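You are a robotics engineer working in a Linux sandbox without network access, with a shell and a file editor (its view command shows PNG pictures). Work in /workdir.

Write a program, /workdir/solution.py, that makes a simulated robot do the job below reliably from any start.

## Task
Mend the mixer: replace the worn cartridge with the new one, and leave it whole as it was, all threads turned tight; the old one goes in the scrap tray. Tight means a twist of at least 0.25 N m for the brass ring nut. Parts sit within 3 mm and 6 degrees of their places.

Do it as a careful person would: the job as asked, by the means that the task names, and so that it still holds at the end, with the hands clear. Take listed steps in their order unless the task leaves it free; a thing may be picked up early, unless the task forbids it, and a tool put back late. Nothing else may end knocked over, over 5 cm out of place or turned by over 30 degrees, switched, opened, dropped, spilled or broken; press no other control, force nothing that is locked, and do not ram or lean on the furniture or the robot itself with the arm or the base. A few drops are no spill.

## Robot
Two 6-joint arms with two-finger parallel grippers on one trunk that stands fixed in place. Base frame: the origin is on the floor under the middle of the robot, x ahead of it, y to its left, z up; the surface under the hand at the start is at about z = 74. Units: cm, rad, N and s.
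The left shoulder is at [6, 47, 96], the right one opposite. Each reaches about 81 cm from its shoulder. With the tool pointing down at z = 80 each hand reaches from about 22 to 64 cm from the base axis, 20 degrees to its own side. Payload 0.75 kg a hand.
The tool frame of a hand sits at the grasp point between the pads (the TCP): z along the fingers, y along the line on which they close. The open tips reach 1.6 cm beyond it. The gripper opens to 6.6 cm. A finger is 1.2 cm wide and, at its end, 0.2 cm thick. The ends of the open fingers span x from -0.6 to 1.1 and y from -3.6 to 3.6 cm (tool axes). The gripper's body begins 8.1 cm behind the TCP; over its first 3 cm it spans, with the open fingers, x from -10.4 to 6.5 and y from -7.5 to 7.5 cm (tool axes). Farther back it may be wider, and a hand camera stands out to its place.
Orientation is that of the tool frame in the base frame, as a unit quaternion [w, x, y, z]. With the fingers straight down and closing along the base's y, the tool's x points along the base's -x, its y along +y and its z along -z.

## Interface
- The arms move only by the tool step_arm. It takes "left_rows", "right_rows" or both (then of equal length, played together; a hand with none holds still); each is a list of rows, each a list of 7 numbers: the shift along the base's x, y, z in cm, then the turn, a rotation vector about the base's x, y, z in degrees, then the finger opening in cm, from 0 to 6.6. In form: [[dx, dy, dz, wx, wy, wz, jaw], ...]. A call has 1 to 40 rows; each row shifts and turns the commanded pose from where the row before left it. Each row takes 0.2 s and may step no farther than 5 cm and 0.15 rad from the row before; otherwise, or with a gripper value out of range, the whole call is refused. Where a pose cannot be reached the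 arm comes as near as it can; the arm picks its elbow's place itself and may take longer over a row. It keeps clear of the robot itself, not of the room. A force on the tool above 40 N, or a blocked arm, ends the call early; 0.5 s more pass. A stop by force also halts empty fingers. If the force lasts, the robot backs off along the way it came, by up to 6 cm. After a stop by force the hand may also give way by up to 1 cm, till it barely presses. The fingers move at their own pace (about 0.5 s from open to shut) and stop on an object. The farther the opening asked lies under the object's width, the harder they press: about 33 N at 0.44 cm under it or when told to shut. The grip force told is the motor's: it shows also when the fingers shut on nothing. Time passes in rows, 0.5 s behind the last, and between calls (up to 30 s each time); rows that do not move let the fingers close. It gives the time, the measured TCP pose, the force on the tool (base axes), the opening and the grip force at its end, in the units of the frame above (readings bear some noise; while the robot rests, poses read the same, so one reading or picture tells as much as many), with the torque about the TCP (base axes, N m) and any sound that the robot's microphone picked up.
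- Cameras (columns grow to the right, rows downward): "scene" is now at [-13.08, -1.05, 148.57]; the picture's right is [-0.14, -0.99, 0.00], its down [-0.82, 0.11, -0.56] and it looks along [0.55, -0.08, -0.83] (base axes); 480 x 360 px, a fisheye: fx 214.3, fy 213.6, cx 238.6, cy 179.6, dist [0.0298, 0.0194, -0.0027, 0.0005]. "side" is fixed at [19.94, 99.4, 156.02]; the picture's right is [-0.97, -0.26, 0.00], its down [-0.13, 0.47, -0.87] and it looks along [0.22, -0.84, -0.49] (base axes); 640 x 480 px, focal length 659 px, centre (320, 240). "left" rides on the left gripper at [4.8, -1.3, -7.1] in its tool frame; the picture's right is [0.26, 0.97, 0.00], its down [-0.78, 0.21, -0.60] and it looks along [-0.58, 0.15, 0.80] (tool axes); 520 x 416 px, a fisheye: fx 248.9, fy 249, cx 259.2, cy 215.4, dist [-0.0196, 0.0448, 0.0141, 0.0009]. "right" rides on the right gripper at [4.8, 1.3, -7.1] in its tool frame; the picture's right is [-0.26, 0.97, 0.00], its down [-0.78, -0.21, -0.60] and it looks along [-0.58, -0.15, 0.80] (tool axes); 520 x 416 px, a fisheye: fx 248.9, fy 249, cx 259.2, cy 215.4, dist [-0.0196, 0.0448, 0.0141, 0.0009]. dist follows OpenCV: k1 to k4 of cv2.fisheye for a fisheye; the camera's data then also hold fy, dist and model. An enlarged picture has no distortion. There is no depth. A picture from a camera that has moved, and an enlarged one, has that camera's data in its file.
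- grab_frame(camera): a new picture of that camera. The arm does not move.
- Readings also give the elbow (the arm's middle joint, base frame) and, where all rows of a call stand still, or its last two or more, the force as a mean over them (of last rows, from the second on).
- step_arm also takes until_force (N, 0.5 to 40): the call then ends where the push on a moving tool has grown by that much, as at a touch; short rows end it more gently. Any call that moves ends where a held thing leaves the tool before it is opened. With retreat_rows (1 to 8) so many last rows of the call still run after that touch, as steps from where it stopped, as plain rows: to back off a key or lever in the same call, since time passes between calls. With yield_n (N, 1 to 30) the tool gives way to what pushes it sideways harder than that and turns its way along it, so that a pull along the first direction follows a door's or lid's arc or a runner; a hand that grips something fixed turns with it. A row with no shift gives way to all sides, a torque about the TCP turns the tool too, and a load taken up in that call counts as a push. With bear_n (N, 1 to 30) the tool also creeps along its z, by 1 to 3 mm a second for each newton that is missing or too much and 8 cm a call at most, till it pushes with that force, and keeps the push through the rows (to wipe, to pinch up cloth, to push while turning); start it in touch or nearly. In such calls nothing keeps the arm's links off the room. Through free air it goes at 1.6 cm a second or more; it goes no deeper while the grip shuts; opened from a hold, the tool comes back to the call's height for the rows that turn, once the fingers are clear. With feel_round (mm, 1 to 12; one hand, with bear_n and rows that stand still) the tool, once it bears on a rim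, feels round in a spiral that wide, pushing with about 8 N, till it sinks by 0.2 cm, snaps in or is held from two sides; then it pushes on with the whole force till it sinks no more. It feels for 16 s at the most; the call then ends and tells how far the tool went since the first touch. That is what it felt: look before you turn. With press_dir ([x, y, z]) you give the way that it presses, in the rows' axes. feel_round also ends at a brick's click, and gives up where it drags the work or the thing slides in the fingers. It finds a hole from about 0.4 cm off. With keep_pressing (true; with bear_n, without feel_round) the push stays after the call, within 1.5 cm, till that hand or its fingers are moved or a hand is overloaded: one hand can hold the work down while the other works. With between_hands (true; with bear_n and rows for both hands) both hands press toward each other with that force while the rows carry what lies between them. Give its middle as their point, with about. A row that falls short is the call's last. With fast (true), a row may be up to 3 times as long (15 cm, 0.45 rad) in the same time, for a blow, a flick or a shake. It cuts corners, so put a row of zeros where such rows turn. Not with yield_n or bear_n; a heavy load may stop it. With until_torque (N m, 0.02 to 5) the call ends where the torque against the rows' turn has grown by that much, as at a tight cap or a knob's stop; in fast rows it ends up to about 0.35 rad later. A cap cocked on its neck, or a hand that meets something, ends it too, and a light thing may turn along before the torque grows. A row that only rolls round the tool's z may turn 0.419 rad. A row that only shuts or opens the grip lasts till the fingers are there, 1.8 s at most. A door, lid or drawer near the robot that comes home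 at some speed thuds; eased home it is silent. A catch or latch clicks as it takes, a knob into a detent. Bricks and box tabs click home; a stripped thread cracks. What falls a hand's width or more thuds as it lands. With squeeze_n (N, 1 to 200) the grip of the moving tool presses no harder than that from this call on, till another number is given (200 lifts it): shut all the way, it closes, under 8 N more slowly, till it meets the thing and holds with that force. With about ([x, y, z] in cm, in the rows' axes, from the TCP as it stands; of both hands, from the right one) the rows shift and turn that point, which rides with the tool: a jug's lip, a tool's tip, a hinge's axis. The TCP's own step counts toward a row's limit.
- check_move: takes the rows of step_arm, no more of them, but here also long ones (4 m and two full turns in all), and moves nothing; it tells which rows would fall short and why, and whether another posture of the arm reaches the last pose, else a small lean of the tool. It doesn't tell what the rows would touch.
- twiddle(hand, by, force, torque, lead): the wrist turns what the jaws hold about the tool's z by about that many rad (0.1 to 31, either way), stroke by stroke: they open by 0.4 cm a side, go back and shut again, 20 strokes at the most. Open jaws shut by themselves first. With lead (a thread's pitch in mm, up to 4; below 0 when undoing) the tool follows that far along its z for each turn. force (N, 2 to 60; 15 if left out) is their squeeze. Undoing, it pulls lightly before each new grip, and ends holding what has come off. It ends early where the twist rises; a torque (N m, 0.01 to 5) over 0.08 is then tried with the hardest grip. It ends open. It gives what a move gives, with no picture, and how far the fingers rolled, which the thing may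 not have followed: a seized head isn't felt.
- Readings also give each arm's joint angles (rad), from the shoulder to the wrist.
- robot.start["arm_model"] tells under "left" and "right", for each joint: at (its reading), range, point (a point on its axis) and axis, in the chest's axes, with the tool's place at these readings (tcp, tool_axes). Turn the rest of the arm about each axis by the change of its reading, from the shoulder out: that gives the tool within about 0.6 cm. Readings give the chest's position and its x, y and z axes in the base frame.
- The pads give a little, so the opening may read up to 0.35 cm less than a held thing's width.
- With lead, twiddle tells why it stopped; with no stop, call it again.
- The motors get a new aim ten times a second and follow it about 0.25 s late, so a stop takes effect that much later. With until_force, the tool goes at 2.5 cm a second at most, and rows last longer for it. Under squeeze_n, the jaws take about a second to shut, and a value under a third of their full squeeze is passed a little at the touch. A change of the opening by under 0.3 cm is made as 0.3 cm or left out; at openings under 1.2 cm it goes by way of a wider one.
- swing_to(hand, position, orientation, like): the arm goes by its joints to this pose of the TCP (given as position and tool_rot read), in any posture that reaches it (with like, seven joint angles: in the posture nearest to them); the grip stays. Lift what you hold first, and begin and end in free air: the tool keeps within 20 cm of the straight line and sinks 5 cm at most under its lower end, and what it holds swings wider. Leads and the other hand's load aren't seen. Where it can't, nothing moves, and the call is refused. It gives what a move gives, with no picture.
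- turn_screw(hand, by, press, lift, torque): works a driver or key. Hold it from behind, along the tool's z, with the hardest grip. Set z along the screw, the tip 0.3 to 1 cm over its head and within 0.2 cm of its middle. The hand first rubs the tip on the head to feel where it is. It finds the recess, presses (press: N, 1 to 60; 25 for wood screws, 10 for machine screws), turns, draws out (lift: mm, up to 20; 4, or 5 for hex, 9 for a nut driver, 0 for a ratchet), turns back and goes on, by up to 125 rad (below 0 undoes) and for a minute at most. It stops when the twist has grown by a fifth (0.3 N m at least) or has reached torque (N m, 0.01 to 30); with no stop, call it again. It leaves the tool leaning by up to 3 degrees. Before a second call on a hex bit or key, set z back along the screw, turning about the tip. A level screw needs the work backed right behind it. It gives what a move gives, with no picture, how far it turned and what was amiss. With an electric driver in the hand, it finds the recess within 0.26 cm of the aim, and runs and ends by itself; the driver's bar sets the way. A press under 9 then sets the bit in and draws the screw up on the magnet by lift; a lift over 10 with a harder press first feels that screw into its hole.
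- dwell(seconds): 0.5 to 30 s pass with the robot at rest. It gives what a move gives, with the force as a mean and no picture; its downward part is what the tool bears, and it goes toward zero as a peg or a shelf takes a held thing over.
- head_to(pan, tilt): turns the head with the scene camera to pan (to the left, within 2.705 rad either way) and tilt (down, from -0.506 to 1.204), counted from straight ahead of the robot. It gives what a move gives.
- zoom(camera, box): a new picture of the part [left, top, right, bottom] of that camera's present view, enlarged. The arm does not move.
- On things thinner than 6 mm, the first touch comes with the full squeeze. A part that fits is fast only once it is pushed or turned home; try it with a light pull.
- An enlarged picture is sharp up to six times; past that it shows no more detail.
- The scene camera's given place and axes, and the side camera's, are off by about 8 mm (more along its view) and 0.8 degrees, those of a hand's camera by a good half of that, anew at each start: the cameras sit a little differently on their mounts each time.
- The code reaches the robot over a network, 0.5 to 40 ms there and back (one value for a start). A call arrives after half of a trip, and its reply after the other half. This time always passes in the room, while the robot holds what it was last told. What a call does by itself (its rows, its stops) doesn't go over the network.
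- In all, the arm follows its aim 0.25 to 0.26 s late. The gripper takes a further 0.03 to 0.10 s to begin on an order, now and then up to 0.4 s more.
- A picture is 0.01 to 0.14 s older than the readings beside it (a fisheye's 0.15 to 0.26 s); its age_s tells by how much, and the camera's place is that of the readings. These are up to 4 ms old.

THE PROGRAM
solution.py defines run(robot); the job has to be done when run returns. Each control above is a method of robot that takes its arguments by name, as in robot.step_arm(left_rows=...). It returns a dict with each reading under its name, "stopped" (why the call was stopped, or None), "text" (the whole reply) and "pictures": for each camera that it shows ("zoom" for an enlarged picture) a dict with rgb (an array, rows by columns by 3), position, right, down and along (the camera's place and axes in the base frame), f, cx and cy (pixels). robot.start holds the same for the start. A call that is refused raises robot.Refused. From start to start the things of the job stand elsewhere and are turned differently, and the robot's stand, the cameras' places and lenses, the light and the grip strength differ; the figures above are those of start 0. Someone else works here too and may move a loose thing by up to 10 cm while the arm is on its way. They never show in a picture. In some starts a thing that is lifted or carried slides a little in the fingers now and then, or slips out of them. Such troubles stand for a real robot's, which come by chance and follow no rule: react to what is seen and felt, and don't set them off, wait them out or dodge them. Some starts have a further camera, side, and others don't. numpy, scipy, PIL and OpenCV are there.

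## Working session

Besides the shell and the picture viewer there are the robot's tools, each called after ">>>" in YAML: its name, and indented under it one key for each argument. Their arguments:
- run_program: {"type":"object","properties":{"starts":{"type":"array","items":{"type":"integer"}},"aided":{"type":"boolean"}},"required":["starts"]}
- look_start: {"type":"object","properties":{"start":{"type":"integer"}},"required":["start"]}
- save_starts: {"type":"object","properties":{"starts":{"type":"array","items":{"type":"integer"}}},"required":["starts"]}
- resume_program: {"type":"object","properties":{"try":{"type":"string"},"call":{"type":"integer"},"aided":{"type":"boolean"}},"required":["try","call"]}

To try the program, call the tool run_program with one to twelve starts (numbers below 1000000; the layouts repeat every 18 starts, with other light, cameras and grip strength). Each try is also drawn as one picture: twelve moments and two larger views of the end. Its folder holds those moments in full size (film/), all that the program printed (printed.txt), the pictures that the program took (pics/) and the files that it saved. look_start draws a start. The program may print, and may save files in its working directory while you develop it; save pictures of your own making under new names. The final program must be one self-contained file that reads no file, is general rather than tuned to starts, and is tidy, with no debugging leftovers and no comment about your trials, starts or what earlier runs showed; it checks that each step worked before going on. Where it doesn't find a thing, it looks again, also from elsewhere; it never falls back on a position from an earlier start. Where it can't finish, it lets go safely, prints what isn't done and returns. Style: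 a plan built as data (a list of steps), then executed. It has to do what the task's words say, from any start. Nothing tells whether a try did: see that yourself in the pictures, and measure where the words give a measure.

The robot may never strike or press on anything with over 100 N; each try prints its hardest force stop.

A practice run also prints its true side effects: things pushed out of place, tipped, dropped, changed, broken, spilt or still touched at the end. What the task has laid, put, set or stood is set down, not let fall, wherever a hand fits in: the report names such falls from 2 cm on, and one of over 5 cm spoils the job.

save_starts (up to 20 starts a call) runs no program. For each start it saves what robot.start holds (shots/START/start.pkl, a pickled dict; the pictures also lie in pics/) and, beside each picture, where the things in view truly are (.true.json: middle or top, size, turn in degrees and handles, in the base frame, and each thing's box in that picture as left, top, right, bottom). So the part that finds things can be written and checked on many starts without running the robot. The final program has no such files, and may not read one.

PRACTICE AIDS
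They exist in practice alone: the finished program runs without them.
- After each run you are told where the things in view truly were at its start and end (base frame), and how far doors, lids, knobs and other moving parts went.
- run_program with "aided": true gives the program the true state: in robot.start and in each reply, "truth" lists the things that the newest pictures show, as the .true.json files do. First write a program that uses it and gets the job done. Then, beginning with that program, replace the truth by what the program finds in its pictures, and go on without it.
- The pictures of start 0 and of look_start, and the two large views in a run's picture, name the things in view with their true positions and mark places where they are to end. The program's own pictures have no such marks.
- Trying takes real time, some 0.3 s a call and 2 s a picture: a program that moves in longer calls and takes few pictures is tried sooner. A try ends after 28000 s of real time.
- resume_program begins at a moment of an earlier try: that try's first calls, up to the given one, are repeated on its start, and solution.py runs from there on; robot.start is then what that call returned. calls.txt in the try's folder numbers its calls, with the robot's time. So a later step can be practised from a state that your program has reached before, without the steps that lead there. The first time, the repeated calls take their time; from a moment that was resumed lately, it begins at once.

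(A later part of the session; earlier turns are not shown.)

```bash
cd /workdir && cat src/c_shapes.py src/cc_find.py
```

```text
# ---------------------------------------------------------------- the things (cm)
# The mixer's axes stand on the table under its body, x along the spout. A part's axes stand at its foot.

TABLE = 74.0
BLOCK = (4.99, 7.495, 4.43)
SPOUT = ((0, 0, 6.373), (18.5, 0, 13.094))
LEVER_ARM = np.array([[2.3, 0, 2.03], [8.58, 0, 3.3]])
DOTS = np.array([[0, -0.7, 2.53], [0, 0.7, 2.53]])
LUGS = np.array([[-1.68, 0, 2.9], [1.68, 0, 2.9]])
PITCH = 0.15
THREAD = 3 * PITCH      # how far the ring nut rises till it is free
TRAY_FLOOR = 0.4
BLUE, RED, YELLOW, LIGHT = np.array([[-1, 0, 1], [1, -1.6, 0.6], [-0.3, 1.3, -1], [0.33, 0.33, 0.33]], np.float32)


def ring(radius, z, count, kind="any"):
    return *arc(radius, z, 0, np.pi, count), kind


def near_rim(radius, z, eye, count, kind="any"):
    return *arc(radius, z, np.arctan2(eye[1], eye[0]), 1.4, count), kind


def foot_rim(radius, z, eye, count):
    return near_rim(radius, z, eye, count) if eye[2] > z else ring(radius, z, 2 * count)


def walls(radius, low, high, eye, count):
    return [(*flank, "any") for flank in flanks((0, 0, low), (0, 0, high), radius, eye, count)]


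def rim_bars(x, y, z, radius):
    corners = [(x, -y, z), (x, y, z), (-x, y, z), (-x, -y, z)]
    return [(corners[k], corners[(k + 1) % 4], radius) for k in range(4)]


def oblong(x, y, z, counts):
    return [(*line(a, b, counts[k % 2]), "any") for k, (a, b, _) in enumerate(rim_bars(x, y, z, 0))]


def post(radius, low, high):
    return (0, 0, low), (0, 0, high), radius


def mixer_edges(eye):
    a, b = np.array(SPOUT)
    return [*oblong(*BLOCK, (26, 18)), near_rim(2.911, 4.96, eye, 24, "light"), *walls(2.6, 5.5, 11, eye, 10),
            *[(*flank, "any") for flank in flanks(a + 0.19 * (b - a), a + 0.84 * (b - a), 1.091, eye, 24)],
            ring(2.6, 11.2, 48), near_rim(1.845, 11.2, eye, 16), *walls(1.845, 11.4, 13, eye, 4),
            ring(1.845, 13.2, 36), ring(1.639, 13.2, 36)]


def cartridge_edges(eye):
    edges = [foot_rim(1.5, 0.1, eye, 20), *walls(1.5, 0.2, 3.3, eye, 12), ring(1.5, 3.43, 32), ring(1.418, 3.595, 32),
             near_rim(1.05, 3.595, eye, 12), *walls(1.05, 3.9, 4.8, eye, 4), ring(1.05, 4.883, 28), ring(0.95, 5.0, 28),
             *oblong(0.441, 0.441, 6.745, (7, 7))]
    edges += [edge for edge in oblong(0.46, 0.46, 5.03, (7, 7)) if (eye - edge[0][0]) @ np.cross(edge[1][0], UP) > 0]
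    for x in (1, -1):
        edges.append((*line((1.81 * x, -0.16, 3.27), (1.81 * x, 0.16, 3.27), 3), "any"))
        for y in (1, -1):
            edges += [(*line(a, b, count), "any") for a, b, count in (
                ((0.436 * x, 0.436 * y, 5.1), (0.436 * x, 0.436 * y, 6.6), 6),
                ((1.53 * x, 0.205 * y, 3.27), (1.78 * x, 0.205 * y, 3.27), 2),
                ((1.81 * x, 0.205 * y, 3.22), (1.81 * x, 0.205 * y, 2.44), 3))]
    return edges


def plain_cartridge_edges(eye):
    return [foot_rim(1.5, 0, eye, 16), *walls(1.5, 0.2, 3.3, eye, 18), ring(1.48, 3.5, 16),
            *walls(1.05, 3.8, 4.8, eye, 6), ring(1.03, 4.95, 12), ring(0.45, 6.745, 10)]


def nut_edges(eye):
    return [ring(2.155, 1.99, 48), ring(2.215, 1.92, 48), ring(1.107, 1.99, 40), foot_rim(2.19, 0, eye, 20)]


def dome_edges(eye):
    return [ring(1.132, 4.0, 50), near_rim(2.604, 3.134, eye, 30), foot_rim(2.6, 0.05, eye, 20),
            *walls(2.6, 0.2, 3.0, eye, 6)]


def lever_edges(eye):
    edges = [ring(2.096, 2.3, 48), ring(1.9, 2.505, 40), foot_rim(2.096, 0, eye, 20), *walls(2.096, 0.2, 2.1, eye, 5)]
    for dot, kind in zip(DOTS, ("red", "blue")):
        points, directions, _ = ring(0.297, 0, 14)
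        edges.append((points + dot, directions, kind))
    return edges


def cup_edges(radius, height, rings, eye):
    """A cup's wall, and the rings in it that show from below; the first of them is its mouth."""
    edges = walls(radius, 0.2, height, eye, 6)
    for inner, z in rings if eye[2] < 0 else ():
        points, directions, kind = ring(inner, z, 36)
        seen = norm((points + (eye - points) * z / (z - eye[2]))[:, :2], axis=1) < rings[0][0] + 0.01
        edges.append((points[seen], directions[seen], kind))
    return edges


def arm_edges(eye):
    """The lever's flat arm, and the square hole under its hub."""
    (a, b), edges = LEVER_ARM, []
    along, wide = unit(b - a), np.array([0, 1.0, 0])
    thick, side, end = np.cross(along, wide), unit(np.cross(along, eye - a)), unit(np.cross(wide, eye - b))
    for out in (side, -side):
        off = 0.53 * np.sign(out @ wide) * wide + 0.11 * np.sign(out @ thick) * thick + 0.24 * out
        edges.append((*line(a + off, b + off - 0.3 * along, 20), "any"))
    end *= np.sign(end @ along)
    tip = b + 0.11 * np.sign(end @ thick) * thick + 0.24 * (end - along)
    edges.append((*line(tip - 0.5 * wide, tip + 0.5 * wide, 5), "any"))
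    return unhidden(edges, eye, [post(2.04, 0, 2.25)]) + (oblong(0.48, 0.48, 0, (4, 4)) if eye[2] < 0 else [])


def tray_edges(eye):
    edges = []
    for points, directions, _ in oblong(5.4, 4.4, 0, (20, 24)):
        far = (eye - points[0]) @ np.cross(directions[0], UP) < 0
        edges.append((points[2:-2] + UP * (2.4 if far else 0.1), directions[2:-2], "red"))
    return edges


@dataclass(eq=False)
class Part:
    name: str
    edges: object           # its outline, as a function of the eye's place
    bars: list              # round bars that fill it
    home: float = 0.0       # height of its foot in the whole mixer
    meets: float = 0.0      # height above home at which it first meets the mixer
    play: float = 0.0       # how far off the axis it may be there
    top: float = 0.0        # height above the foot at which it is pressed home
    grip: float = 0.0       # height above the foot at which the hand takes it
    width: float = 0.0      # its width there
    period: int = 0         # degrees after which it is the same again; 0 if it is round
    yaws: tuple = (0,)      # turns to try in looking for it
    patch: tuple = ()       # its colour: a tint, least and most excess over the table's, height, outer and inner radius
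    lies: tuple = ()        # the ways it may lie after a fall: degrees about its x, then about y
    pinches: tuple = ()     # where to pick it up then, leaving its grip free: the pads' pose, and its width there
    plain: object = None    # a simpler outline for a fallen one
    more: object = None     # further edges that help to tell how it lies

    def shape(self, eye):
        return unhidden(self.edges(eye), eye, self.bars)

    def any_way(self, eye):
        return unhidden((self.plain or self.edges)(eye), eye, self.bars) + (self.more(eye) if self.more else [])

    def laid(self, lie):
        """Its pose when it lies in this way on a spot."""
        pose = pitch(lie[1]) @ bank(lie[0]) @ shift(z=-self.bars[0][1][2] / 2)
        return shift(z=-apply(pose, self.skin(0.05)[0])[:, 2].min()) @ pose

    def skin(self, wider=0.0):
        """Points on the surface of each of its bars."""
        skins = []
        for a, b, radius in self.bars:
            a, b = np.array(a, float), np.array(b, float)
            side = unit(np.cross(b - a, [0.3, 1, 0]))
            rim = ring(radius + wider, 0, 4 + int(4 * radius))[0][:, :2] @ [side, np.cross(unit(b - a), side)]
            skins.append((np.linspace(a, b, int(norm(b - a) / 1.8) + 2)[:, None] + rim).reshape(-1, 3))
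        return skins


MIXER = Part("mixer", mixer_edges, [post(2.55, 4.5, 11.15), post(1.8, 11.15, 13.1), (*SPOUT, 1.05),
                                    *rim_bars(4.6, 7.1, 3.9, 0.4), *rim_bars(4.6, 7.1, 1.5, 0.4),
                                    ((0, -10, 0), (0, 10, 0), 1.0)])
NEW = Part("new cartridge", cartridge_edges, [post(1.47, 0, 3.4), post(1.0, 3.4, 4.85), post(0.5, 4.85, 6.7)],
           home=10.2, meets=3.0, play=0.09, grip=5.5, width=2.1, period=180, yaws=(0, 45),
           patch=(BLUE, 0.65, 3, 3.0, 1.3, -1), lies=((0, 0), (90, 0), (65, 0)), pinches=((shift(z=1.3), 3.0),),
           plain=plain_cartridge_edges)
WORN = replace(NEW, name="worn cartridge", patch=(BLUE, 0.12, 0.65, 3.0, 1.3, -1))
CUP_LIES = ((0, 0), (90, 0), (180, 0))
NUT = Part("ring nut", nut_edges, [post(2.13, 0, 1.88)],
           home=12.2, meets=2.6, play=0.15, grip=2.05, width=4.45,
           patch=(YELLOW, 0.2, 3, 1.9, 2.1, 1.2), lies=CUP_LIES, pinches=((shift(z=0.8), 4.45),),
           more=partial(cup_edges, 2.2, 1.8, ((1.99, 0), (1.11, 1.7), (1.21, 1.6))))
DOME = Part("dome cover", dome_edges, [post(2.55, -0.05, 3.0), post(1.9, 3.0, 3.6)],
            home=11.2, meets=3.0, play=0.1, top=4.0, grip=2.2, width=5.2,
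            patch=(BLUE, 0.15, 0.65, 3.8, 2.1, 1.2), lies=CUP_LIES, pinches=((shift(z=1.5), 5.2),),
            more=partial(cup_edges, 2.6, 3.0, ((2.46, 0), (2.35, 0.08), (2.33, 3.08), (1.14, 3.87))))
LEVER = Part("lever", lever_edges, [post(2.04, 0, 2.25), (*LEVER_ARM, 0.8)],
             home=15.57, meets=1.4, play=0.08, top=2.5, grip=2.0, width=4.2, period=360,
             lies=((0, 0), (0, 187), (90, 9), (-90, 9)), more=arm_edges,
             pinches=((shift(4.8, 0, 2.2), 1.55), (shift(6.2, 0, 2.82) @ pitch(-11.4) @ bank(90), 0.7)))
TRAY = Part("scrap tray", tray_edges, rim_bars(5.1, 4.1, 2.0, 0.25),
            period=180, yaws=(0, 45, 90, 135), patch=(RED, 0.3, 3, 1.2, 5.0, -1))


def mixer_shape(heights, doubtful=None):
    """The mixer with parts at these heights. A cartridge has play in it, so its own edges are left out."""
    bars = MIXER.bars[:3] + [(a + UP * z, b + UP * z, r) for part, z in heights.items() for a, b, r in part.bars]

    def shape(eye):
        edges = mixer_edges(eye)
        for part, z in heights.items():
            if part not in (WORN, NEW, doubtful):
                edges += [(points + UP * z, *rest) for points, *rest in part.edges(eye - UP * z)]
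        return unhidden(edges, eye, bars)
    return shape


def seated_shape(part):
    """What shows of a part in the mixer."""
    bars = [(a - UP * part.home, b - UP * part.home, radius) for a, b, radius in MIXER.bars[:2]]
    return lambda eye: unhidden(part.shape(eye), eye, bars)


def finger_shape(gap):
    edges = []
    for side in (1, -1):
        near, far = np.array([0.861, side * gap / 2, 1.6]), np.array([-0.101, side * gap / 2, 1.6])
        outer = near + [0, side * 0.234, 0]
        out, back = np.array([0.208, side * 0.413, -1]), np.array([-0.356, side * 0.098, -1])
        for points, directions in (line(outer + 0.15 * out, outer + 2.2 * out, 14),
                                   line(far + 5 * back, far + 0.2 * back, 20),
                                   line(0.85 * far + 0.15 * near, 0.15 * far + 0.85 * near, 6)):
            edges.append((points, -side * directions, "dark"))
    return lambda eye: edges


def finger_hulls(gap):
    wedge = np.array([[0.86, 0, 1.6], [-0.1, 0, 1.6], [0.86, 0.24, 1.6], [-0.1, 0.24, 1.6], [-3.2, 0.85, -7],
                      [1.9, 0.5, -3.4], [1.9, 2.3, -3.4], [1.9, 2.4, -7]])
    knuckle = np.array([[x, y, z] for x, z in ((1.6, -2.5), (2.6, -3.2), (3.1, -4.3), (2.8, -6.3), (0, -6.3))
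                        for y in (0.5, 2.5)])
    for side in (1, -1):
        for part in (wedge, knuckle):
            part = (part + [0, gap / 2, 0]) * [1, side, 1]
            yield np.vstack([part * k + part[:, None] * (1 - k) for k in (0, 0.25, 0.5)]).reshape(-1, 3)


# ---------------------------------------------------------------- finding things by their colour

class Chart:
    """A picture laid flat on a level plane, as a square of cells."""

    def __init__(self, view, middle, half, cell):
        steps, self.cell = np.arange(-half, half + cell / 2, cell), cell
        self.points = np.stack(np.meshgrid(steps, steps, [0.0], indexing="ij"), -1)[:, :, 0] + middle
        pixels = view.project(self.points)
        self.seen, self.log = view.shows(pixels), view.sample(view.log, pixels)

    def disc(self, outer, inner=-1.0):
        steps = np.arange(-int(outer / self.cell), int(outer / self.cell) + 1) * self.cell
        off = np.hypot(*np.meshgrid(steps, steps))
        return ((off <= outer) & (off >= inner)).astype(np.uint8)

    def mean(self, tint, outer, inner=-1.0):
        """A tint's mean over a disc or ring round each cell; not a number where little of that is seen."""
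        kernel, seen = self.disc(outer, inner).astype(np.float32), self.seen.astype(np.float32)
        total, share = (cv2.filter2D(a, -1, kernel / kernel.sum()) for a in (self.log @ tint * seen, seen))
        return np.where(share > 0.45, total / np.maximum(share, 0.45), np.nan)

    def peaks(self, merit, least, apart, count):
        merit, found = np.nan_to_num(merit, nan=-9), []
        while len(found) < count and merit.max() > least:
            at = np.unravel_index(merit.argmax(), merit.shape)
            found.append((merit[at], self.points[at]))
            merit[norm(self.points - self.points[at], axis=-1) < apart] = -9
        return found

    def patches(self, mask, thinnest):
        """The joined areas of a mask, without what is thinner than so many cm; the largest first."""
        mask = cv2.morphologyEx((mask & self.seen).astype(np.uint8), cv2.MORPH_OPEN, self.disc(thinnest / 2))
        count, labels = cv2.connectedComponents(mask)
        return sorted((labels == k for k in range(1, count)), key=lambda patch: -patch.sum())


def lever_guesses(view, middle, half):
    """Poses of a lever standing at the height of middle, by its red and its blue dot."""
    chart = Chart(view, middle + UP * DOTS[0, 2], half, 0.1)
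    dull = np.nanpercentile(chart.mean(LIGHT, 1.0), 70) - chart.mean(LIGHT, 0.9, 0.45)
    red, blue = (np.minimum(chart.mean(tint, 0.25) - chart.mean(tint, 0.9, 0.45), dull + 0.1) for tint in (RED, BLUE))
    pairs = [(one * other, a, b) for one, a in chart.peaks(red, 0.12, 0.7, 25)
             for other, b in chart.peaks(np.where(abs(norm(chart.points - a, axis=-1) - 1.42) < 0.3, blue, 0), 0.12, 1, 1)]
    return [upright((a + b) / 2 - UP * DOTS[0, 2], np.degrees(np.arctan2(*(b - a)[1::-1])) - 90)
            for _, a, b in sorted(pairs, key=lambda pair: -pair[0])[:3]]


def guesses(view, part, middle, half):
    """Poses on the table at which a part's colours show, within half cm of middle."""
    if part is LEVER:
        return lever_guesses(view, middle, half)
    tint, least, most, height, outer, inner = part.patch
    chart = Chart(view, middle + UP * height, half, max(outer / 12, half / 100, 0.2))
    merit = chart.mean(tint, outer, inner)
    if np.isnan(merit).all():
        return []
    merit = np.minimum(merit - np.nanmedian(merit), np.fmin(merit - chart.mean(tint, outer + 4, outer + 1.5) + 0.1, 9))
    return [upright(at - UP * height) for level, at in chart.peaks(merit, least, 2 * outer + 1, 10) if level < most]


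def best_lie(view, part, groups, shape, slide):
    """The best fit of a part among groups of poses, each of which may be off by so many cm."""
    scale, fits = view.focal[0] / norm((view.pose - groups[0][0])[:3, 3]), []
    maps, cov = EdgeMaps(view, int(0.3 * scale), int(slide * scale)), spread(0.35, (6, 6, 12 if part.period else 0.1))
    for poses in groups:
        rough = sorted((maps.match(inv(view.pose) @ pose, shape) for pose in poses), key=lambda one: -one[0])
        fits += [fit(view, pose, cov, shape) for _, pose in rough[:4]]
    return max(fits, key=lambda one: one.whole)


def lying_poses(part, at, levels):
    """Groups of poses in which a part may lie near a point, at one of these heights above the table."""
    return [[upright((at[0] + x, at[1] + y, TABLE + level), yaw) @ laid
             for x, y in product((-3, 0, 3), repeat=2) for yaw in range(0, 360, 10 if lie[0] % 180 or part is LEVER else 360)]
            for level in levels for lie, laid in zip(part.lies, map(part.laid, part.lies))]


def perched_poses(part, mixer):
    """Groups of poses in which a part may sit loosely on the mixer, level or cocked."""
    turns = [spin(yaw) for yaw in range(0, part.period or 1, 10)]
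    cocked = [spin(yaw) @ pitch(16) for yaw in range(0, 360, 45)]
    return [[mixer @ shift(z=part.home + up) @ pose for pose in poses]
            for up in (0.2, 0.8, 1.5) for poses in ([turns] if part.period else [turns, cocked])]


def right_colour(view, found, part):
    """Tells the two cartridges apart."""
    blue = view.sample(view.log, view.pixels(apply(found.pose, ring(1.25, 2.8, 12)[0]))[None]) @ BLUE
    return part not in (NEW, WORN) or (np.percentile(blue, 75) > 0.33) == (part is NEW)


def closer(camera, view, part, rough, shape=None):
    """A part's fit in an enlarged picture, after a rough one in the view."""
    pose = view.pose @ rough.pose
    close = camera.enlarge(apply(pose, np.vstack(part.skin(0.7))))
    guess, cov = inv(close.pose) @ pose, 6 * rough.cov + spread(0.04, (0.4, 0.4, 4 if part.period else 0.1))
    found = fit(close, guess, cov, shape or part.shape)
    found.share, found.whole = (found.share + rough.share) / 2, np.sqrt(found.whole * rough.whole)
    return close, found


def lugs_sorted_out(view, found):
    """A cartridge's fit or the one a quarter turn on, whichever has the lugs right."""
    def merit(one):
        return one.score + 5 * np.mean(view.sample(view.log, view.pixels(apply(one.pose, LUGS))[None]) @ BLUE)
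    cov, turned = spread(0.05, 1.0), found.pose @ spin(90)
    return max((Fit(view, pose, pose, cov, NEW.shape) for pose in (found.pose, turned)), key=merit)


def stood(view, pose):
    """A pose in the camera's axes, slid along the line of sight and set upright on the table."""
    return upright(view.on_plane(view.pixels(pose[:3, 3]), TABLE), heading(view.pose @ pose))


def nearest_border(view, start, way, swing, stretch, tint):
    """The nearest long straight edge on the table at which a tint jumps, going from a point roughly a given way.

    It is looked for within stretch to the sides. The result stands on it, with x pointing on.
    """
    out, found = np.arange(5, 46, 0.3), []
    grid = np.stack(np.meshgrid(out, np.arange(*stretch), [0.0], indexing="ij"), -1)[:, :, 0]
    for angle in way + np.arange(-swing, swing + 0.1, 1.0):
        pixels = view.project(apply(upright(start, angle), grid))
        values = view.sample(view.log, pixels) @ tint
        jump = (values[4:] - values[:-4]) * view.shows(pixels[2:-2])
        level = np.percentile(np.lib.stride_tricks.sliding_window_view(jump, 26, axis=1), 25, axis=-1).max(1)
        found += [(out[k + 2], np.clip(jump[k], 0, 2).mean(), angle) for k in np.flatnonzero(level > 1)]
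    if not found:
        return None
    off, _, angle = max((one for one in found if one[0] < min(found)[0] + 2), key=lambda one: one[1])
    return upright(start, angle) @ shift(off)


WORKPLACE = np.array([46, 0, TABLE]), 42       # the middle and half width of the table's near part


class Head:
    """The scene camera, turned to the table."""

    def __init__(self, robot):
        self.robot = robot
        robot.head_to(pan=0, tilt=0.95)
        robot.dwell(seconds=0.6)
        self.wide = View(robot.grab_frame(camera="scene")["pictures"]["scene"])
        self.first = self.look(*WORKPLACE)

    def enlarge(self, points):
        return View(self.robot.zoom(camera="scene", box=self.wide.box(points, 60))["pictures"]["zoom"])

    def look(self, middle, half):
        return self.enlarge(square(middle, half))

    def changes(self, view):
        """Where a new view of the workplace differs both from the first one and from the table; the plainest first."""
        before, now = (Chart(one, WORKPLACE[0] + 1.5 * UP, WORKPLACE[1], 0.3) for one in (self.first, view))
        table = now.seen & (norm(now.points - WORKPLACE[0], axis=-1) < 16)
        change, odd = (abs(log - np.median(log[table], axis=0)) for log in (now.log - before.log, now.log))
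        now.log = np.minimum(np.minimum(change, odd), 0.5)
        return [at for _, at in now.peaks(now.mean(LIGHT, 1.5), 0.07, 5, 12)]
```

```bash
cd /workdir && cat src/d_arm.py
```

```text
# ---------------------------------------------------------------- the arms

JOINTS = [0, 1, 3, 4, 5, 6]
PLAY = np.radians([0.4, 1.9, 0.6, 0.4, 0.6, 0.4])      # each joint's dead band from friction
OPEN = 6.6
TIPS = 1.6                                             # the fingers' ends, along the tool's z
PAD = 0.25                                             # the pads' middle, along the tool's x


class Arm:
    """One arm, moved by the true pose of its tool.

    The joints' zero errors, the base's error and the camera's seat are learnt from pictures (a Kalman filter).
    """

    def __init__(self, robot, name):
        start, self.robot, self.name = robot.start, robot, name
        model, chest = start["arm_model"][name], np.array(start["chest position"])
        chest = frame(squared_up(start["chest axes"]), chest)
        self.zero, self.limits = np.array(model["at"])[JOINTS], np.array(model["range"])[JOINTS]
        self.points = apply(chest, np.array(model["point"])[JOINTS])
        self.axes = unit(np.array(model["axis"])[JOINTS]) @ chest[:3, :3].T
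        self.tool = chest @ frame(squared_up(model["tool_axes"]), model["tcp"])
        self.snapped = False
        self.note(start)
        self.seat = inv(self.read) @ View(start["pictures"][name]).told
        self.aim, self.slack, self.jaw = self.read, PLAY / 2, OPEN
        self.held, self.hold, self.width, self.strain, self.wide = None, None, 0.0, 0.0, None
        self.side = np.sign(self.points[0, 1])
        self.parking = upright((27, 44 * self.side, 106)) @ DOWN
        self.waiting = upright((36, 14 * self.side, 106), -45 * self.side) @ DOWN
        self.anchor, self.errors, self.learnt_at = np.eye(4), np.zeros(18), self.joints
        self.stretch = norm(self.wrist(self.forward(np.radians([0, 0, 26, 0, 0, 0]))[0]))
        self.cov = np.diag(np.r_[np.radians([2.5, 2, 2.5, 5, 3.5, 4]) ** 2,
                                 np.diag(spread((1.2, 1.2, 0.5), (0.2, 0.2, 2.0))), np.diag(spread(0.55, 0.35))])

    # -- kinematics

    def forward(self, joints):
        pose, points, axes = np.eye(4), [], []
        for angle, point, axis in zip(joints - self.zero, self.points, self.axes):
            points.append(apply(pose, point))
            axes.append(pose[:3, :3] @ axis)
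            rot = turn(axis * angle)
            pose = pose @ frame(rot, point - rot @ point)
        pose, axes = pose @ self.tool, np.array(axes)
        return pose, np.r_[np.cross(axes, pose[:3, 3] - np.array(points)).T, axes.T]

    def inverse(self, goal, joints):
        """Joint angles for a pose, near the given ones; None if there are none."""
        for _ in range(60):
            pose, rates = self.forward(joints)
            miss = np.r_[goal[:3, 3] - pose[:3, 3], turn_of(goal[:3, :3] @ pose[:3, :3].T)]
            if abs(miss).max() < 1e-5:
                return joints
            step = np.linalg.lstsq(rates, miss, rcond=1e-7)[0]
            joints = joints + step * min(1.0, 0.35 / abs(step).max())
            joints[2] = max(joints[2], 0.05)
        return None

    def base(self, errors):
        return self.anchor @ twist(errors[6:12]) @ inv(self.anchor)

    def true_pose(self, joints, errors=None):
        errors = self.errors if errors is None else errors
        return self.base(errors) @ self.forward(joints + errors[:6])[0]

    def joints_for(self, pose, near=None):
        joints = self.inverse(inv(self.base(self.errors)) @ pose, (self.joints if near is None else near) + self.errors[:6])
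        return None if joints is None else joints - self.errors[:6]

    def posture(self, pose):
        """Joint angles for a pose however far off, with the wrist bent the usual way; None if there are none."""
        joints = self.joints_for(pose, self.zero)
        if joints is None:
            return None
        if wrap(joints[4], 2 * np.pi) < 0:
            joints[3:] = joints[3:] * [1, -1, 1] + [np.pi, 0, np.pi]
        return self.joints_for(pose, wrap(joints, 2 * np.pi))

    def effort(self, pose):
        """How near the wrist's joints are to their ends in a pose, from 0 to 1."""
        joints = self.posture(pose) if self.spare(pose) > 3 else None
        return np.inf if joints is None else (abs(np.degrees(joints[3:]) - [0, 70, 0]) / [170, 50, 170]).max()

    def wrist(self, poses):
        """Where the wrist is from the shoulder, for poses of the tool."""
        wrist = inv(self.tool) @ np.r_[self.points[4], 1]
        return (inv(self.base(self.errors)) @ poses @ wrist)[..., :3] - self.points[1]

    def spare(self, poses):
        """How many cm farther the arm could reach, with the elbow still bent and the shoulder off its stop."""
        wrist, (upper, fore) = self.wrist(poses), np.diff(self.points[[1, 2, 4]], axis=0)
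        slope = np.arcsin(unit(upper)[2]) + self.zero[1] - self.limits[1, 1] + np.radians(4)
        out, up = norm(wrist[..., :2], axis=-1) - norm(upper) * np.cos(slope), wrist[..., 2] - norm(upper) * np.sin(slope)
        return np.minimum(self.stretch - norm(wrist, axis=-1), np.where(up < 0, norm(fore) - np.hypot(out, up), 9))

    def bearing(self, poses):
        wrist = self.wrist(poses)
        return np.degrees(np.arctan2(wrist[..., 1], wrist[..., 0]))

    def askew(self, poses):
        """The hand's turn about the vertical, from the middle of the wrist's range."""
        return wrap(heading(poses @ DOWN) - self.bearing(poses))

    def facing(self, at, askew=0.0, tilt=0.0):
        """The tool at a point, tilted away from the shoulder and then turned."""
        return upright(at, self.bearing(upright(at) @ DOWN) + askew) @ pitch(-tilt) @ DOWN

    def within_reach(self, pose):
        for _ in range(80):
            if self.spare(pose) > 0:
                break
            pose = shift(*-0.5 * unit(self.wrist(pose)[:2])) @ pose
        return pose

    def eye(self, errors=None):
        """The camera's pose in the tool's axes."""
        return self.seat @ twist((self.errors if errors is None else errors)[12:])

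    @property
    def pose(self):
        return self.true_pose(self.joints)

    def note(self, reply):
        w, x, y, z = reply[self.name + "_tool_rot"]
        self.read = frame(Rotation.from_quat([x, y, z, w]).as_matrix(), reply[self.name + "_position"])
        rough = np.array(reply[self.name + "_joint angles"])[JOINTS]
        joints = self.inverse(self.read, rough)
        self.joints = rough if joints is None or abs(joints - rough).max() > 0.03 else joints
        self.gap, self.push = reply[self.name + "_finger_gap"], reply[self.name + "_ft_force"][2]
        self.twist = reply[self.name + "_wrist_torque"][2]
        self.snapped |= "snap" in reply["text"]

    # -- learning from pictures

    def rates(self, pose_of):
        """How a pose that depends on the errors moves with them, as a twist in its own axes."""
        back = inv(pose_of(self.errors))
        return np.array([untwist(back @ pose_of(self.errors + step)) for step in 1e-5 * np.eye(18)]).T * 1e5

    def learn(self, pose_of, found, loose=spread(0.015, 0.06)):
        """Take in a fit of something whose pose in the camera's axes is pose_of(errors), give or take loose."""
        noise, before = inv(found.info + inv(spread(30.0, 200.0))) + loose, self.errors
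        for _ in range(3):
            rates = self.rates(pose_of)
            gain = self.cov @ rates.T @ inv(rates @ self.cov @ rates.T + noise)
            miss = untwist(inv(pose_of(self.errors)) @ found.pose) + rates @ (self.errors - before)
            self.errors = before + gain @ miss
        kept = np.eye(18) - gain @ rates
        self.cov = kept @ self.cov @ kept.T + gain @ noise @ gain.T

    def look(self):
        """A picture from the hand, once that is at rest."""
        for _ in range(4):
            before = self.read
            self.note(self.robot.dwell(seconds=0.6))
            if norm((self.read - before)[:3, 3]) < 0.035:
                break
        self.check_hold()
        moved = abs(self.joints - self.learnt_at)[:5].sum()
        self.cov[:6, :6] += np.diag(np.radians([0.1, 0.2, 0.25, 0.3, 0.3, 0.3]) ** 2) * (0.03 + min(moved, 1.0))
        self.learnt_at = self.joints
        self.wide = self.placed(View(self.robot.grab_frame(camera=self.name)["pictures"][self.name]))
        return self.wide

    def enlarge(self, points):
        view = View(self.robot.zoom(camera=self.name, box=self.wide.box(points, 80))["pictures"]["zoom"])
        return self.placed(view, inv(self.wide.told) @ view.told)

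    def placed(self, view, swivel=np.eye(4)):
        """The view with its true pose, and with the fingers left out."""
        view.swivel, view.hidden = swivel, view.rim
        view.pose = self.camera(view, self.errors)
        for hull in finger_hulls(self.gap):
            view.hide(apply(inv(self.eye() @ swivel), hull), 3)
        return view

    def camera(self, view, errors):
        return self.true_pose(self.joints, errors) @ self.eye(errors) @ view.swivel

    def learn_seat(self, view):
        """Learn from the fingers how the camera sits on the hand."""
        def pose_of(errors):
            return inv(self.eye(errors))
        rates, view.hidden = self.rates(pose_of), view.rim
        found = fit(view, pose_of(self.errors), rates @ self.cov @ rates.T + spread(0.02, 0.05), finger_shape(self.gap))
        if found.share > 0.55:
            self.learn(pose_of, found)
        self.placed(view)
        return found.share > 0.55

    def doubt(self, view, pose):
        """The covariance of a known pose as the camera sees it."""
        rates = self.rates(lambda errors: inv(self.camera(view, errors)) @ pose)
        return 2 * rates @ self.cov @ rates.T

    def learn_place(self, view, mixer, shape, dots=None):
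        """Learn from the mixer where the hand is; dots are the pixels of the lever's dots."""
        guess, cov = inv(view.pose) @ mixer, self.doubt(view, mixer) + spread(0.04, 0.15)
        if dots is not None:
            guess, cov = pinned(view, guess, cov, DOTS + UP * LEVER.home, dots, 1.0)
        found = fit(view, guess, cov, shape)
        good = found.score > 25 and found.share > 0.35
        if good:
            self.learn(lambda errors: inv(self.camera(view, errors)) @ mixer, found)
            view.pose = self.camera(view, self.errors)
        return good

    def learn_level(self, view, found):
        """Learn from a thing that stands on the table how high the hand is and how it leans."""
        pose = stood(view, found.pose)
        self.learn(lambda errors: inv(self.camera(view, errors)) @ pose, found, spread((20, 20, 0.1), (0.6, 0.6, 90)))
        view.pose = self.camera(view, self.errors)

    def measure_hold(self, view):
        """See where the held part sits in the fingers. True if it is seen there."""
        part, play = self.held, spread((0.25, 0.25, 0.25), (3, 3, 5 if self.held.period else 0.1))
        self.placed(view)
        slid = [inv(self.eye()) @ shift(z=cm) @ self.hold for cm in (0, 0.6, 1.2)]
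        rough = best_fit(view, slid, carry(play, shift(z=part.grip)), part.shape)
        close, found = closer(self, view, part, rough)
        if found.share > CLEAR:
            self.hold = self.eye() @ close.swivel @ found.pose
        return found.share > CLEAR

    def has(self, part):
        """True if the hand holds this part from its top."""
        return self.held is part and lean(inv(self.hold) @ DOWN) < 40

    def check_hold(self):
        if self.held and self.gap < max(self.width - 0.7, 0.4 * self.width):
            part, self.held = self.held, None
            raise Trouble("the %s slipped out of the hand" % part.name)

    # -- moving

    def play(self, rows, **options):
        """One step_arm call; the aim and the slack in the joints are kept track of."""
        before, aim = self.joints, self.aim
        rows = [[float(v) for v in row] for row in rows]
        reply = self.robot.step_arm(**{self.name + "_rows": rows}, **options)
        self.note(reply)
        self.jaw = rows[-1][6]
        halted = reply["stopped"] or "out of reach" in reply["text"]
        if halted:
            self.aim, self.slack, self.strain = self.read, PLAY / 2, 0.0
        self.check_hold()
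        if halted and options:
            return reply
        if halted:
            raise Trouble("the %s arm was stopped: %s" % (self.name, reply["stopped"] or "out of reach"))
        for row in rows:
            self.aim = frame(turn(np.radians(row[3:6])) @ self.aim[:3, :3], self.aim[:3, 3] + row[:3])
        old, new = self.inverse(aim, before), self.inverse(self.aim, self.joints)
        if old is not None and new is not None:
            self.slack = np.clip(self.slack + new - old - (self.joints - before), 0, PLAY)
        return reply

    def rows_to(self, aims, pace, jaw=None, last=None):
        rows, last = [], self.aim if last is None else last
        for aim in aims:
            step, swing = aim[:3, 3] - last[:3, 3], np.degrees(turn_of(aim[:3, :3] @ last[:3, :3].T))
            count = int(max(norm(step) / pace, norm(swing) / 8.4)) + 1
            rows += [[*step / count, *swing / count, self.jaw if jaw is None else jaw]] * count
            last = aim
        return rows

    def aim_for(self, joints, way):
        """The aim that brings the joints to these angles, coming the given way."""
        lag = self.inverse(self.aim, self.joints)
        lag = np.zeros(6) if lag is None else lag - self.joints
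        wanted = np.where(way > 0, PLAY, 0)
        return self.forward(joints + lag + (wanted - self.slack) * np.clip(abs(way) / 0.0015 - 0.4, 0, 0.9))[0]

    def joints_along(self, poses):
        path = [self.joints]
        for pose in poses:
            path.append(self.joints_for(pose, path[-1]))
            if path[-1] is None:
                raise Trouble("a pose is out of the %s arm's reach" % self.name)
        return path

    def go(self, *poses, pace=2.5, jaw=None):
        """Move through true poses, along straight lines."""
        path = self.joints_along(between([self.pose, *poses], 0.9 * max(pace, 2.5)))
        rows = self.rows_to([self.aim_for(b, b - a) for a, b in zip(path, path[1:])], pace, jaw)
        self.strain = 0.0
        for first in range(0, len(rows), 40):
            self.play(rows[first:first + 40])

    def swing(self, pose):
        """Move to a pose by the joints, high up in free air."""
        self.go(*map(self.true_pose, np.linspace(self.joints, self.posture(pose), 12)[1:]))

    def settle(self, pose, tip=0.0, within=0.04, tries=7):
        """Bring the tool finely down to a true pose; tip is how far along the tool the point lies that counts.

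        The joints stick and slip at a crawl, so the same brisk way down is repeated with a better aim.
        """
        _, goal, top = self.joints_along([pose, shift(z=2.6) @ pose])
        way = np.copysign(np.maximum(abs(goal - top), 1.6 * PLAY), goal - top)
        way[1:3] = abs(way[1:3])        # shoulder and elbow both come from above
        self.go(self.true_pose(goal - way))
        aim = self.inverse(self.aim_for(goal, way), goal)
        for done in range(tries):
            top, end = self.forward(aim - way - np.copysign(PLAY, way))[0], self.forward(aim)[0]
            self.play(self.rows_to([top], 1.5) + [[0] * 6 + [self.jaw]] + self.rows_to([end], 0.9, last=top))
            if self.is_at(pose, tip, within):
                return
            aim = aim + (goal - self.joints) * (0.9 if done < 2 else 0.6)

    def is_at(self, pose, tip, within):
        miss = (self.pose - pose) @ [0, 0, tip, 1]
        return norm(miss[:2]) < within and abs(miss[2]) < 0.25 and apart(self.pose, pose)[1] < 0.4 + 8 * within

    def is_near(self, tools):
        return np.array([distance < 9 and angle < 6 for distance, angle in map(partial(apart, self.pose), tools)])

    def lower(self, cm, aside=(0, 0)):
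        """Go on down, and perhaps a little aside; what the tool falls short of that is kept as strain."""
        before, aim, count = self.pose, self.inverse(self.aim, self.joints), int(abs(cm) / 0.6) + 1
        now, *path = self.joints_along(shift(*np.r_[aside, -cm] * k / count) @ before for k in range(1, count + 1))
        self.play(self.rows_to([self.forward(aim + joints - now)[0] for joints in path], 5))
        self.strain += cm - (before - self.pose)[2, 3]

    def over(self, pose):
        return (self.pose - pose)[2, 3]

    def lower_to(self, pose, beyond=0.0):
        self.lower(self.over(pose) - self.strain + beyond)

    def aside(self, pose, tip):
        """The level way from a point so far along the tool to its place in a pose; a short piece of it at most."""
        way = ((pose - self.pose) @ [0, 0, tip, 1])[:2]
        return unit(way) * np.clip(norm(way) - 0.02, 0, 0.15)

    def sink(self, pose, tip=0.0, step=0.5):
        """Go on down to a pose, step by step, unless something is in the way. True if the tool gets there."""
        light = max(self.push, 4.0) + 4.5
        while self.over(pose) > 0.2 and self.strain < 0.6 and self.push < light:
            self.lower(min(self.over(pose) + 0.1, step), 0.7 * self.aside(pose, tip))
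            step = 0.5
        return self.over(pose) <= 0.2

    def bear_down(self, pose, most):
        """Push on down till a snap is heard, the push has grown to most or the tool has passed a pose."""
        while not self.snapped and self.push < most and self.strain < 4 and self.over(pose) > 0:
            self.lower(0.4)

    def ease(self):
        if self.strain > 0.3:
            self.lower(-self.strain)

    def roll(self, degrees, pace=8, **options):
        """Turn the downward tool about the pads' middle, counter-clockwise as seen from above."""
        before, count = self.pose, int(abs(degrees) / pace) + 1
        aims = [self.aim @ shift(PAD) @ spin(-degrees * k / count) @ shift(-PAD) for k in range(1, count + 1)]
        reply = self.play(self.rows_to(aims, 5), **options)
        self.strain = max(self.strain + self.over(before), 0)
        return reply

    def roll_round(self, centre, askew):
        """Roll the open hand to a turn, with the pads' middle at centre.

        Rolling shakes the joints loose, so that the hand sinks; the aim makes up for that.
        """
        for swing in (0, 35, 35, 35):
            if swing:
                self.roll(-np.sign(askew) * swing)
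            self.roll(askew - self.askew(self.pose))
            miss = centre - apply(self.pose, (PAD, 0, 0))
            self.play([[*0.8 * miss, 0, 0, 0, self.jaw]])
            if norm(miss[:2]) < 0.25 and abs(miss[2]) < 0.4:
                return

    def grip(self, jaw):
        if jaw > 0:
            self.held = None
        self.play([[0] * 6 + [jaw]] * 2)

    def shut_on(self, part, width):
        self.grip(0)
        self.width = width
        if not -0.45 < self.gap - width < 0.25:
            raise Trouble("the fingers did not close on the %s" % part.name)
```

```bash
cd /workdir && cat src/e_bench.py
```

```text
# ---------------------------------------------------------------- the table, and room on it

LIFT = 3.0              # the open hand waits so far over a grip
LEAFLET_LEAN = 0.5      # cm back for each cm up
TILTS = (0, 15, 28)     # a tilted hand reaches farther
TILT_COST = 0.07
TIGHTEST = 0.3          # cm between a hand and the things round it
HANDS_APART = 0.5       # cm between two hands that hold one part
CELL = 2.0              # cm between the poses of a route
BODY = np.array([[[-2.0, -7.5, -10.0], [2.0, 7.5, -7.3]],           # the hand's rail
                 [[2.0, -2.6, -10.0], [6.5, 2.6, -6.8]],            # its camera
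                 [[-4.2, -4.2, -22.0], [4.2, 4.2, -9.0]],           # the wrist
                 [[-11.3, -2.7, -14.3], [-4.2, 2.7, -9.9]]])        # the housing at its back
FINGER = (-0.15, -1.85, -2.8), (0.9, 1.9, 2.8), (0.25, 2.25, 2.6)   # back, front and thickness at 0, 4.8 and 7 cm
CUTS = (0, 0.7, 1.4, 2.1, 3, 4, 5, 9)


def hand_boxes(jaw, part=None, hold=None):
    """Opposite corners of boxes round the hand and what it holds, in the tool's axes."""
    boxes = list(BODY)
    for near, far in zip(CUTS, CUTS[1:]):
        back, front, thick = (np.interp(far, (0, 4.8, 7), sizes) for sizes in FINGER)
        boxes += [((back, y, TIPS - far), (front, y + thick, TIPS - near)) for y in (jaw / 2, -jaw / 2 - thick)]
    for points in part.skin(0.1) if part else []:
        boxes.append((apply(hold, points).min(0), apply(hold, points).max(0)))
    return np.array(boxes)


def opening(width):
    return min(width + 2.1, OPEN)


def grip_on(part, tilt=0.0):
    """The tool's pose in the axes of the part that it takes."""
    return shift(z=part.grip - 0.8 + 0.006 * tilt) @ pitch(-tilt) @ DOWN @ shift(x=-PAD, z=-0.8)


def grips_on(part, tilt, askew=0):
    """The same from all sides; the lever's only up to so many degrees off its arm."""
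    return np.array([spin(yaw) @ grip_on(part, tilt) for yaw in range(0, 360, 15)
                     if part is not LEVER or abs(wrap(yaw, 180)) <= askew])


def gaps(tools, boxes, points):
    """For poses of the tool, the least distance from boxes that ride with it to points; 4 cm at most."""
    least, middles, halves = [], boxes.mean(1).T[..., None], np.ptp(boxes, axis=1).T[..., None] / 2
    low, high = boxes.min((0, 1))[:, None] - 4, boxes.max((0, 1))[:, None] + 4
    for tool in tools:
        local = tool[:3, :3].T @ (points - tool[:3, 3]).T
        local = local.compress(((local > low) & (local < high)).all(0), 1)
        outside = np.maximum(abs(local[:, None] - middles) - halves, 0)
        least.append((outside * outside).sum(0).min(initial=16))
    return np.sqrt(least)


def second_grip(part, first, width, tilt):
    """The grip on a part that keeps farthest from a hand that holds it with the first one, and how far."""
    steps = np.stack(np.meshgrid(*[np.linspace(0, 1, 5)] * 3), -1).reshape(-1, 3)
    hand = apply(first, np.vstack([low + steps * (high - low) for low, high in hand_boxes(width)]))
    grips = grips_on(part, tilt, 45)
    room = np.min([gaps(grips, hand_boxes(jaw), hand) for jaw in (part.width, opening(part.width))], axis=0)
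    return grips[room.argmax()], room.max()


@lru_cache(None)
def pinches_on(part):
    """The tool's poses in the axes of a fallen part that it may pick up, each with the part's width there.

    They take it from its top, or else so that the other hand can take it from there.
    """
    ways = [(grip, part.width) for tilt in (-20, -10, 0, 10, 20, 28) for grip in grips_on(part, tilt, 30)]
    alike = ([0], [180]) if part is LEVER else [range(0, 360, 10)]
    for (pads, width), tilt, yaws in product(part.pinches, range(-90, 270, 15), alike):
        tools = [pads @ spin(yaw) @ pitch(-tilt) @ DOWN @ shift(x=-PAD, z=-0.8) for yaw in yaws]
        if tools[0][2, 2] > -0.25 and second_grip(part, tools[0], width, 0)[1] > HANDS_APART:
            ways += [(tool, width) for tool in tools]
    return ways


def poses_at(spots, yaws):
    """Upright poses, by spot and yaw."""
    poses = np.tile([spin(yaw) for yaw in yaws], (len(spots), 1, 1, 1))
    poses[..., :3, 3] = np.array(spots)[:, None]
    return poses


class Bench:
    """Where the things are, and where a hand fits in."""

    def __init__(self, mixer, borders, leaflet):
        self.mixer, self.borders, self.leaflet = mixer, borders, leaflet
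        self.seated = {part: part.home for part in (WORN, NUT, DOME, LEVER)}
        self.places, self.last, self.fallen = {}, {}, set()

    def pose(self, part):
        return self.mixer @ shift(z=self.seated[part]) if part in self.seated else self.places[part]

    def knows(self, part):
        return part in self.seated or part in self.places

    def forget(self, part):
        if self.knows(part):
            self.last[part] = self.pose(part)
        self.seated.pop(part, None)
        self.places.pop(part, None)
        self.fallen.discard(part)

    def note_fallen(self, part, pose):
        if part in (NEW, WORN) and self.on_axis(pose):
            self.seated[part] = pose[2, 3] - TABLE
        elif lean(pose) < 8 and pose[2, 3] < TABLE + 1.5 and not self.in_tray(pose):
            self.places[part] = upright((*pose[:2, 3], TABLE), heading(pose))
        else:
            self.places[part] = pose
            self.fallen.add(part)

    def on_axis(self, pose):
        """True if a pose is up on the mixer."""
        at = (inv(self.mixer) @ pose)[:3, 3]
        return norm(at[:2]) < 4 and at[2] > 8

    def in_tray(self, pose):
        return TRAY in self.places and (abs(inv(self.places[TRAY]) @ pose)[:2, 3] < (5.4, 4.4)).all()

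    def things(self, but=None):
        return [(MIXER, self.mixer)] + [(part, self.pose(part)) for part in (*self.seated, *self.places) if part is not but]

    def hide_others(self, view, part):
        for thing, pose in self.things(part):
            view.hide_part(thing, pose)

    def inland(self, spots):
        """How far points lie from the table's edges."""
        return np.min([-apply(inv(border), spots)[..., 0] for border in self.borders], axis=0)

    def obstacles(self, but=None):
        return np.vstack([apply(pose, np.vstack(part.skin(0.1))) for part, pose in self.things(but)])

    def room(self, tools, boxes, points, floor=TABLE):
        """For poses of the tool, the least distance from boxes that ride with it to points, the floor or the leaflet."""
        corners = np.array([[x, y, z, 1] for box in boxes for x in box[:, 0] for y in box[:, 1] for z in box[:, 2]])
        planes = [np.r_[UP, -floor]]
        if self.leaflet is not None:
            planes.append(unit(np.array([-1, 0, LEAFLET_LEAN, 0])) @ inv(self.leaflet))
        return np.minimum(gaps(tools, boxes, points), [(planes @ tool @ corners.T).min() for tool in tools])

    def merits(self, arm, tools, boxes, but, turned=(10, 125)):
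        """How well poses of the tool suit an arm; minus infinity where they don't.

        A hand that leans by less than the first of turned may be askew by the second.
        """
        askew, leans, points = abs(arm.askew(tools)), lean(tools @ DOWN), self.obstacles(but)
        spare = np.minimum(arm.spare(tools), arm.spare(shift(z=LIFT + 2.6) @ tools))
        usable = (spare > 0) & (askew < np.where(leans < turned[0], turned[1], 35)) & (leans < 36)
        room = np.where(usable, 4.0, 0)
        for up in (0, 2, 4.5, 7):
            free = room > TIGHTEST
            room[free] = np.minimum(room[free], self.room(shift(z=up) @ tools[free], boxes, points, 0))
        merit = np.interp(room, (TIGHTEST, 0.9, 2.3), (-4, 1.35, 3.45), left=-np.inf)
        return merit + np.interp(spare, (0, 0.5, 2.5), (-3, 0.2, 1)) - 0.006 * askew

    def best_grip(self, arm, part, tilts):
        """The best pose of the tool to take a part in, the part's width there and the fingers' opening; or None."""
        if part in self.fallen:
            return self.best_pinch(arm, part)
        pose, options = self.pose(part), []
        pose = pose if part is LEVER else upright(pose[:3, 3])
        jaw = OPEN if part in self.seated else opening(part.width)
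        boxes = BODY if part in self.seated else hand_boxes(jaw)
        for tilt in tilts:
            tools = pose @ grips_on(part, tilt)
            options += zip(self.merits(arm, tools, boxes, part) - TILT_COST * tilt + arm.is_near(tools), tools)
        merit, tool = max(options, key=lambda option: option[0])
        return (tool, part.width, jaw) if merit > -np.inf else None

    def best_pinch(self, arm, part):
        """The same for a fallen part."""
        pose, ways, options = self.pose(part), pinches_on(part), []
        ground = apply(pose, part.skin(0.1)[0])[:, 2].min()
        for width, play in product({width for _, width in ways}, (1.4, 0.8)):
            jaw = OPEN if self.on_axis(pose) else min(width + play, OPEN)
            tools = pose @ np.array([grip for grip, wide in ways if wide == width])
            tips = np.array([[x, y, TIPS, 1] for x in (-0.1, 0.86) for y in (-jaw / 2, jaw / 2)])
            tools = tools[(tools @ tips.T)[:, 2].min(1) > ground - 0.4]
            boxes = BODY if self.on_axis(pose) else hand_boxes(jaw)
            merit = self.merits(arm, tools, boxes, part, (24, 160)) + arm.is_near(tools) + 2 * play + (jaw == arm.jaw) / 2
            merit -= TILT_COST * lean(tools @ DOWN) + 10 * abs(tools[:, 2, 1])
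            options += [(one, tool, width, jaw) for one, tool in zip(merit, tools) if one > -np.inf]
        return max(options, key=lambda option: option[0])[1:] if options else None

    def setting_merits(self, arm, part, grip, spots, pull=0.0):
        """The best pose to set a part down in at each spot, and its merit; pull draws it to the arm's own side."""
        poses = poses_at(spots, np.arange(0, 360, 15))
        merit = self.merits(arm, poses @ grip, hand_boxes(opening(part.width), part, inv(grip)), part)
        merit += pull * arm.side * (poses @ np.r_[part.skin()[-1].mean(0), 1])[..., 1]
        return poses[np.arange(len(spots)), merit.argmax(1)], merit.max(1)

    def best_spot(self, arm, part, grip, taker=None, tilts=(0,)):
        """The merit and pose of the best place on the table for a part held with a grip, where the taker can get it."""
        steps, radius = np.arange(-32, 32.1, 1.2), part.bars[0][2]
        spots = self.mixer[:3, 3] + [[x, y, 0] for x in steps for y in steps if 10 < np.hypot(x, y) < 32]
        inland = self.inland(spots) - radius
        free = norm(spots[:, None, :2] - self.obstacles(part)[:, :2], axis=-1).min(1) - radius
        keep = (inland > 1.4) & (free > 1.2)
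        poses, merit = self.setting_merits(arm, part, grip, spots[keep], 0.0 if taker else 0.05)
        merit += (np.interp(inland, (0, 3.5, 8), (0, 2.8, 4)) + 0.5 * np.minimum(free, 3.5))[keep]
        if taker:
            merit += np.max([self.setting_merits(taker, part, grip_on(part, tilt), spots[keep])[1] - TILT_COST * tilt
                             for tilt in tilts], axis=0)
        return merit.max(), poses[merit.argmax()] if np.isfinite(merit).any() else None

    def can_relay(self, arm, part, tilt, taker, tilts):
        return self.best_spot(arm, part, grip_on(part, tilt), taker, tilts)[1] is not None

    def tray_spot(self, arm, grip):
        """A pose in the tray for the worn cartridge, held with a grip; None if there is none."""
        offsets = np.array([[x, y, TRAY_FLOOR] for x in (-2, -1, 0, 1, 2) for y in (-1.2, 0, 1.2)])
        tray = self.places.pop(TRAY)
        poses, merit = self.setting_merits(arm, WORN, grip, apply(tray, offsets))
        self.places[TRAY] = tray
        merit = merit - 0.4 * norm(offsets[:, :2], axis=1)
        return poses[merit.argmax()] if np.isfinite(merit).any() else None

    def route(self, arm, goal, jaw):
        """Poses to go through to a goal, clear of everything; a held part is carried low."""
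        start, boxes = arm.pose, hand_boxes(arm.gap if arm.held else jaw, arm.held, arm.hold)
        swing = arm.askew(goal) + arm.bearing(goal) - arm.askew(start) - arm.bearing(start)
        levels = round((goal - start)[2, 3] / CELL)
        end = shift(z=-levels * CELL) @ goal
        track = [start, *between([start, frame((spin(swing / 2) @ start)[:3, :3], (start + end)[:3, 3] / 2), end], CELL)]
        points = self.obstacles()
        least = min(0.8, self.room([start, goal], boxes, points).min() - 0.2)

        def tool(step, level):
            return goal if (step, level) == (len(track) - 1, levels) else arm.within_reach(shift(z=level * CELL) @ track[step])

        @lru_cache(None)
        def cost(step, level):
            pose = tool(step, level)
            room = self.room([pose], boxes, points)[0]
            if room < least or pose[2, 3] > max(114, start[2, 3] + 1):
                return np.inf
            if arm.held:
                return 1 + 0.25 * ((pose @ arm.hold)[2, 3] - TABLE) + 3 * max(2.5 - room, 0) ** 2
            return 1 + max(3.5 - room, 0) ** 2

        way = cheapest_way(cost, (0, 0), (len(track) - 1, levels))
        if way is None:
            raise Trouble("the %s arm finds no free way" % arm.name)
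        return [tool(*cell) for cell in way[1:]]
```

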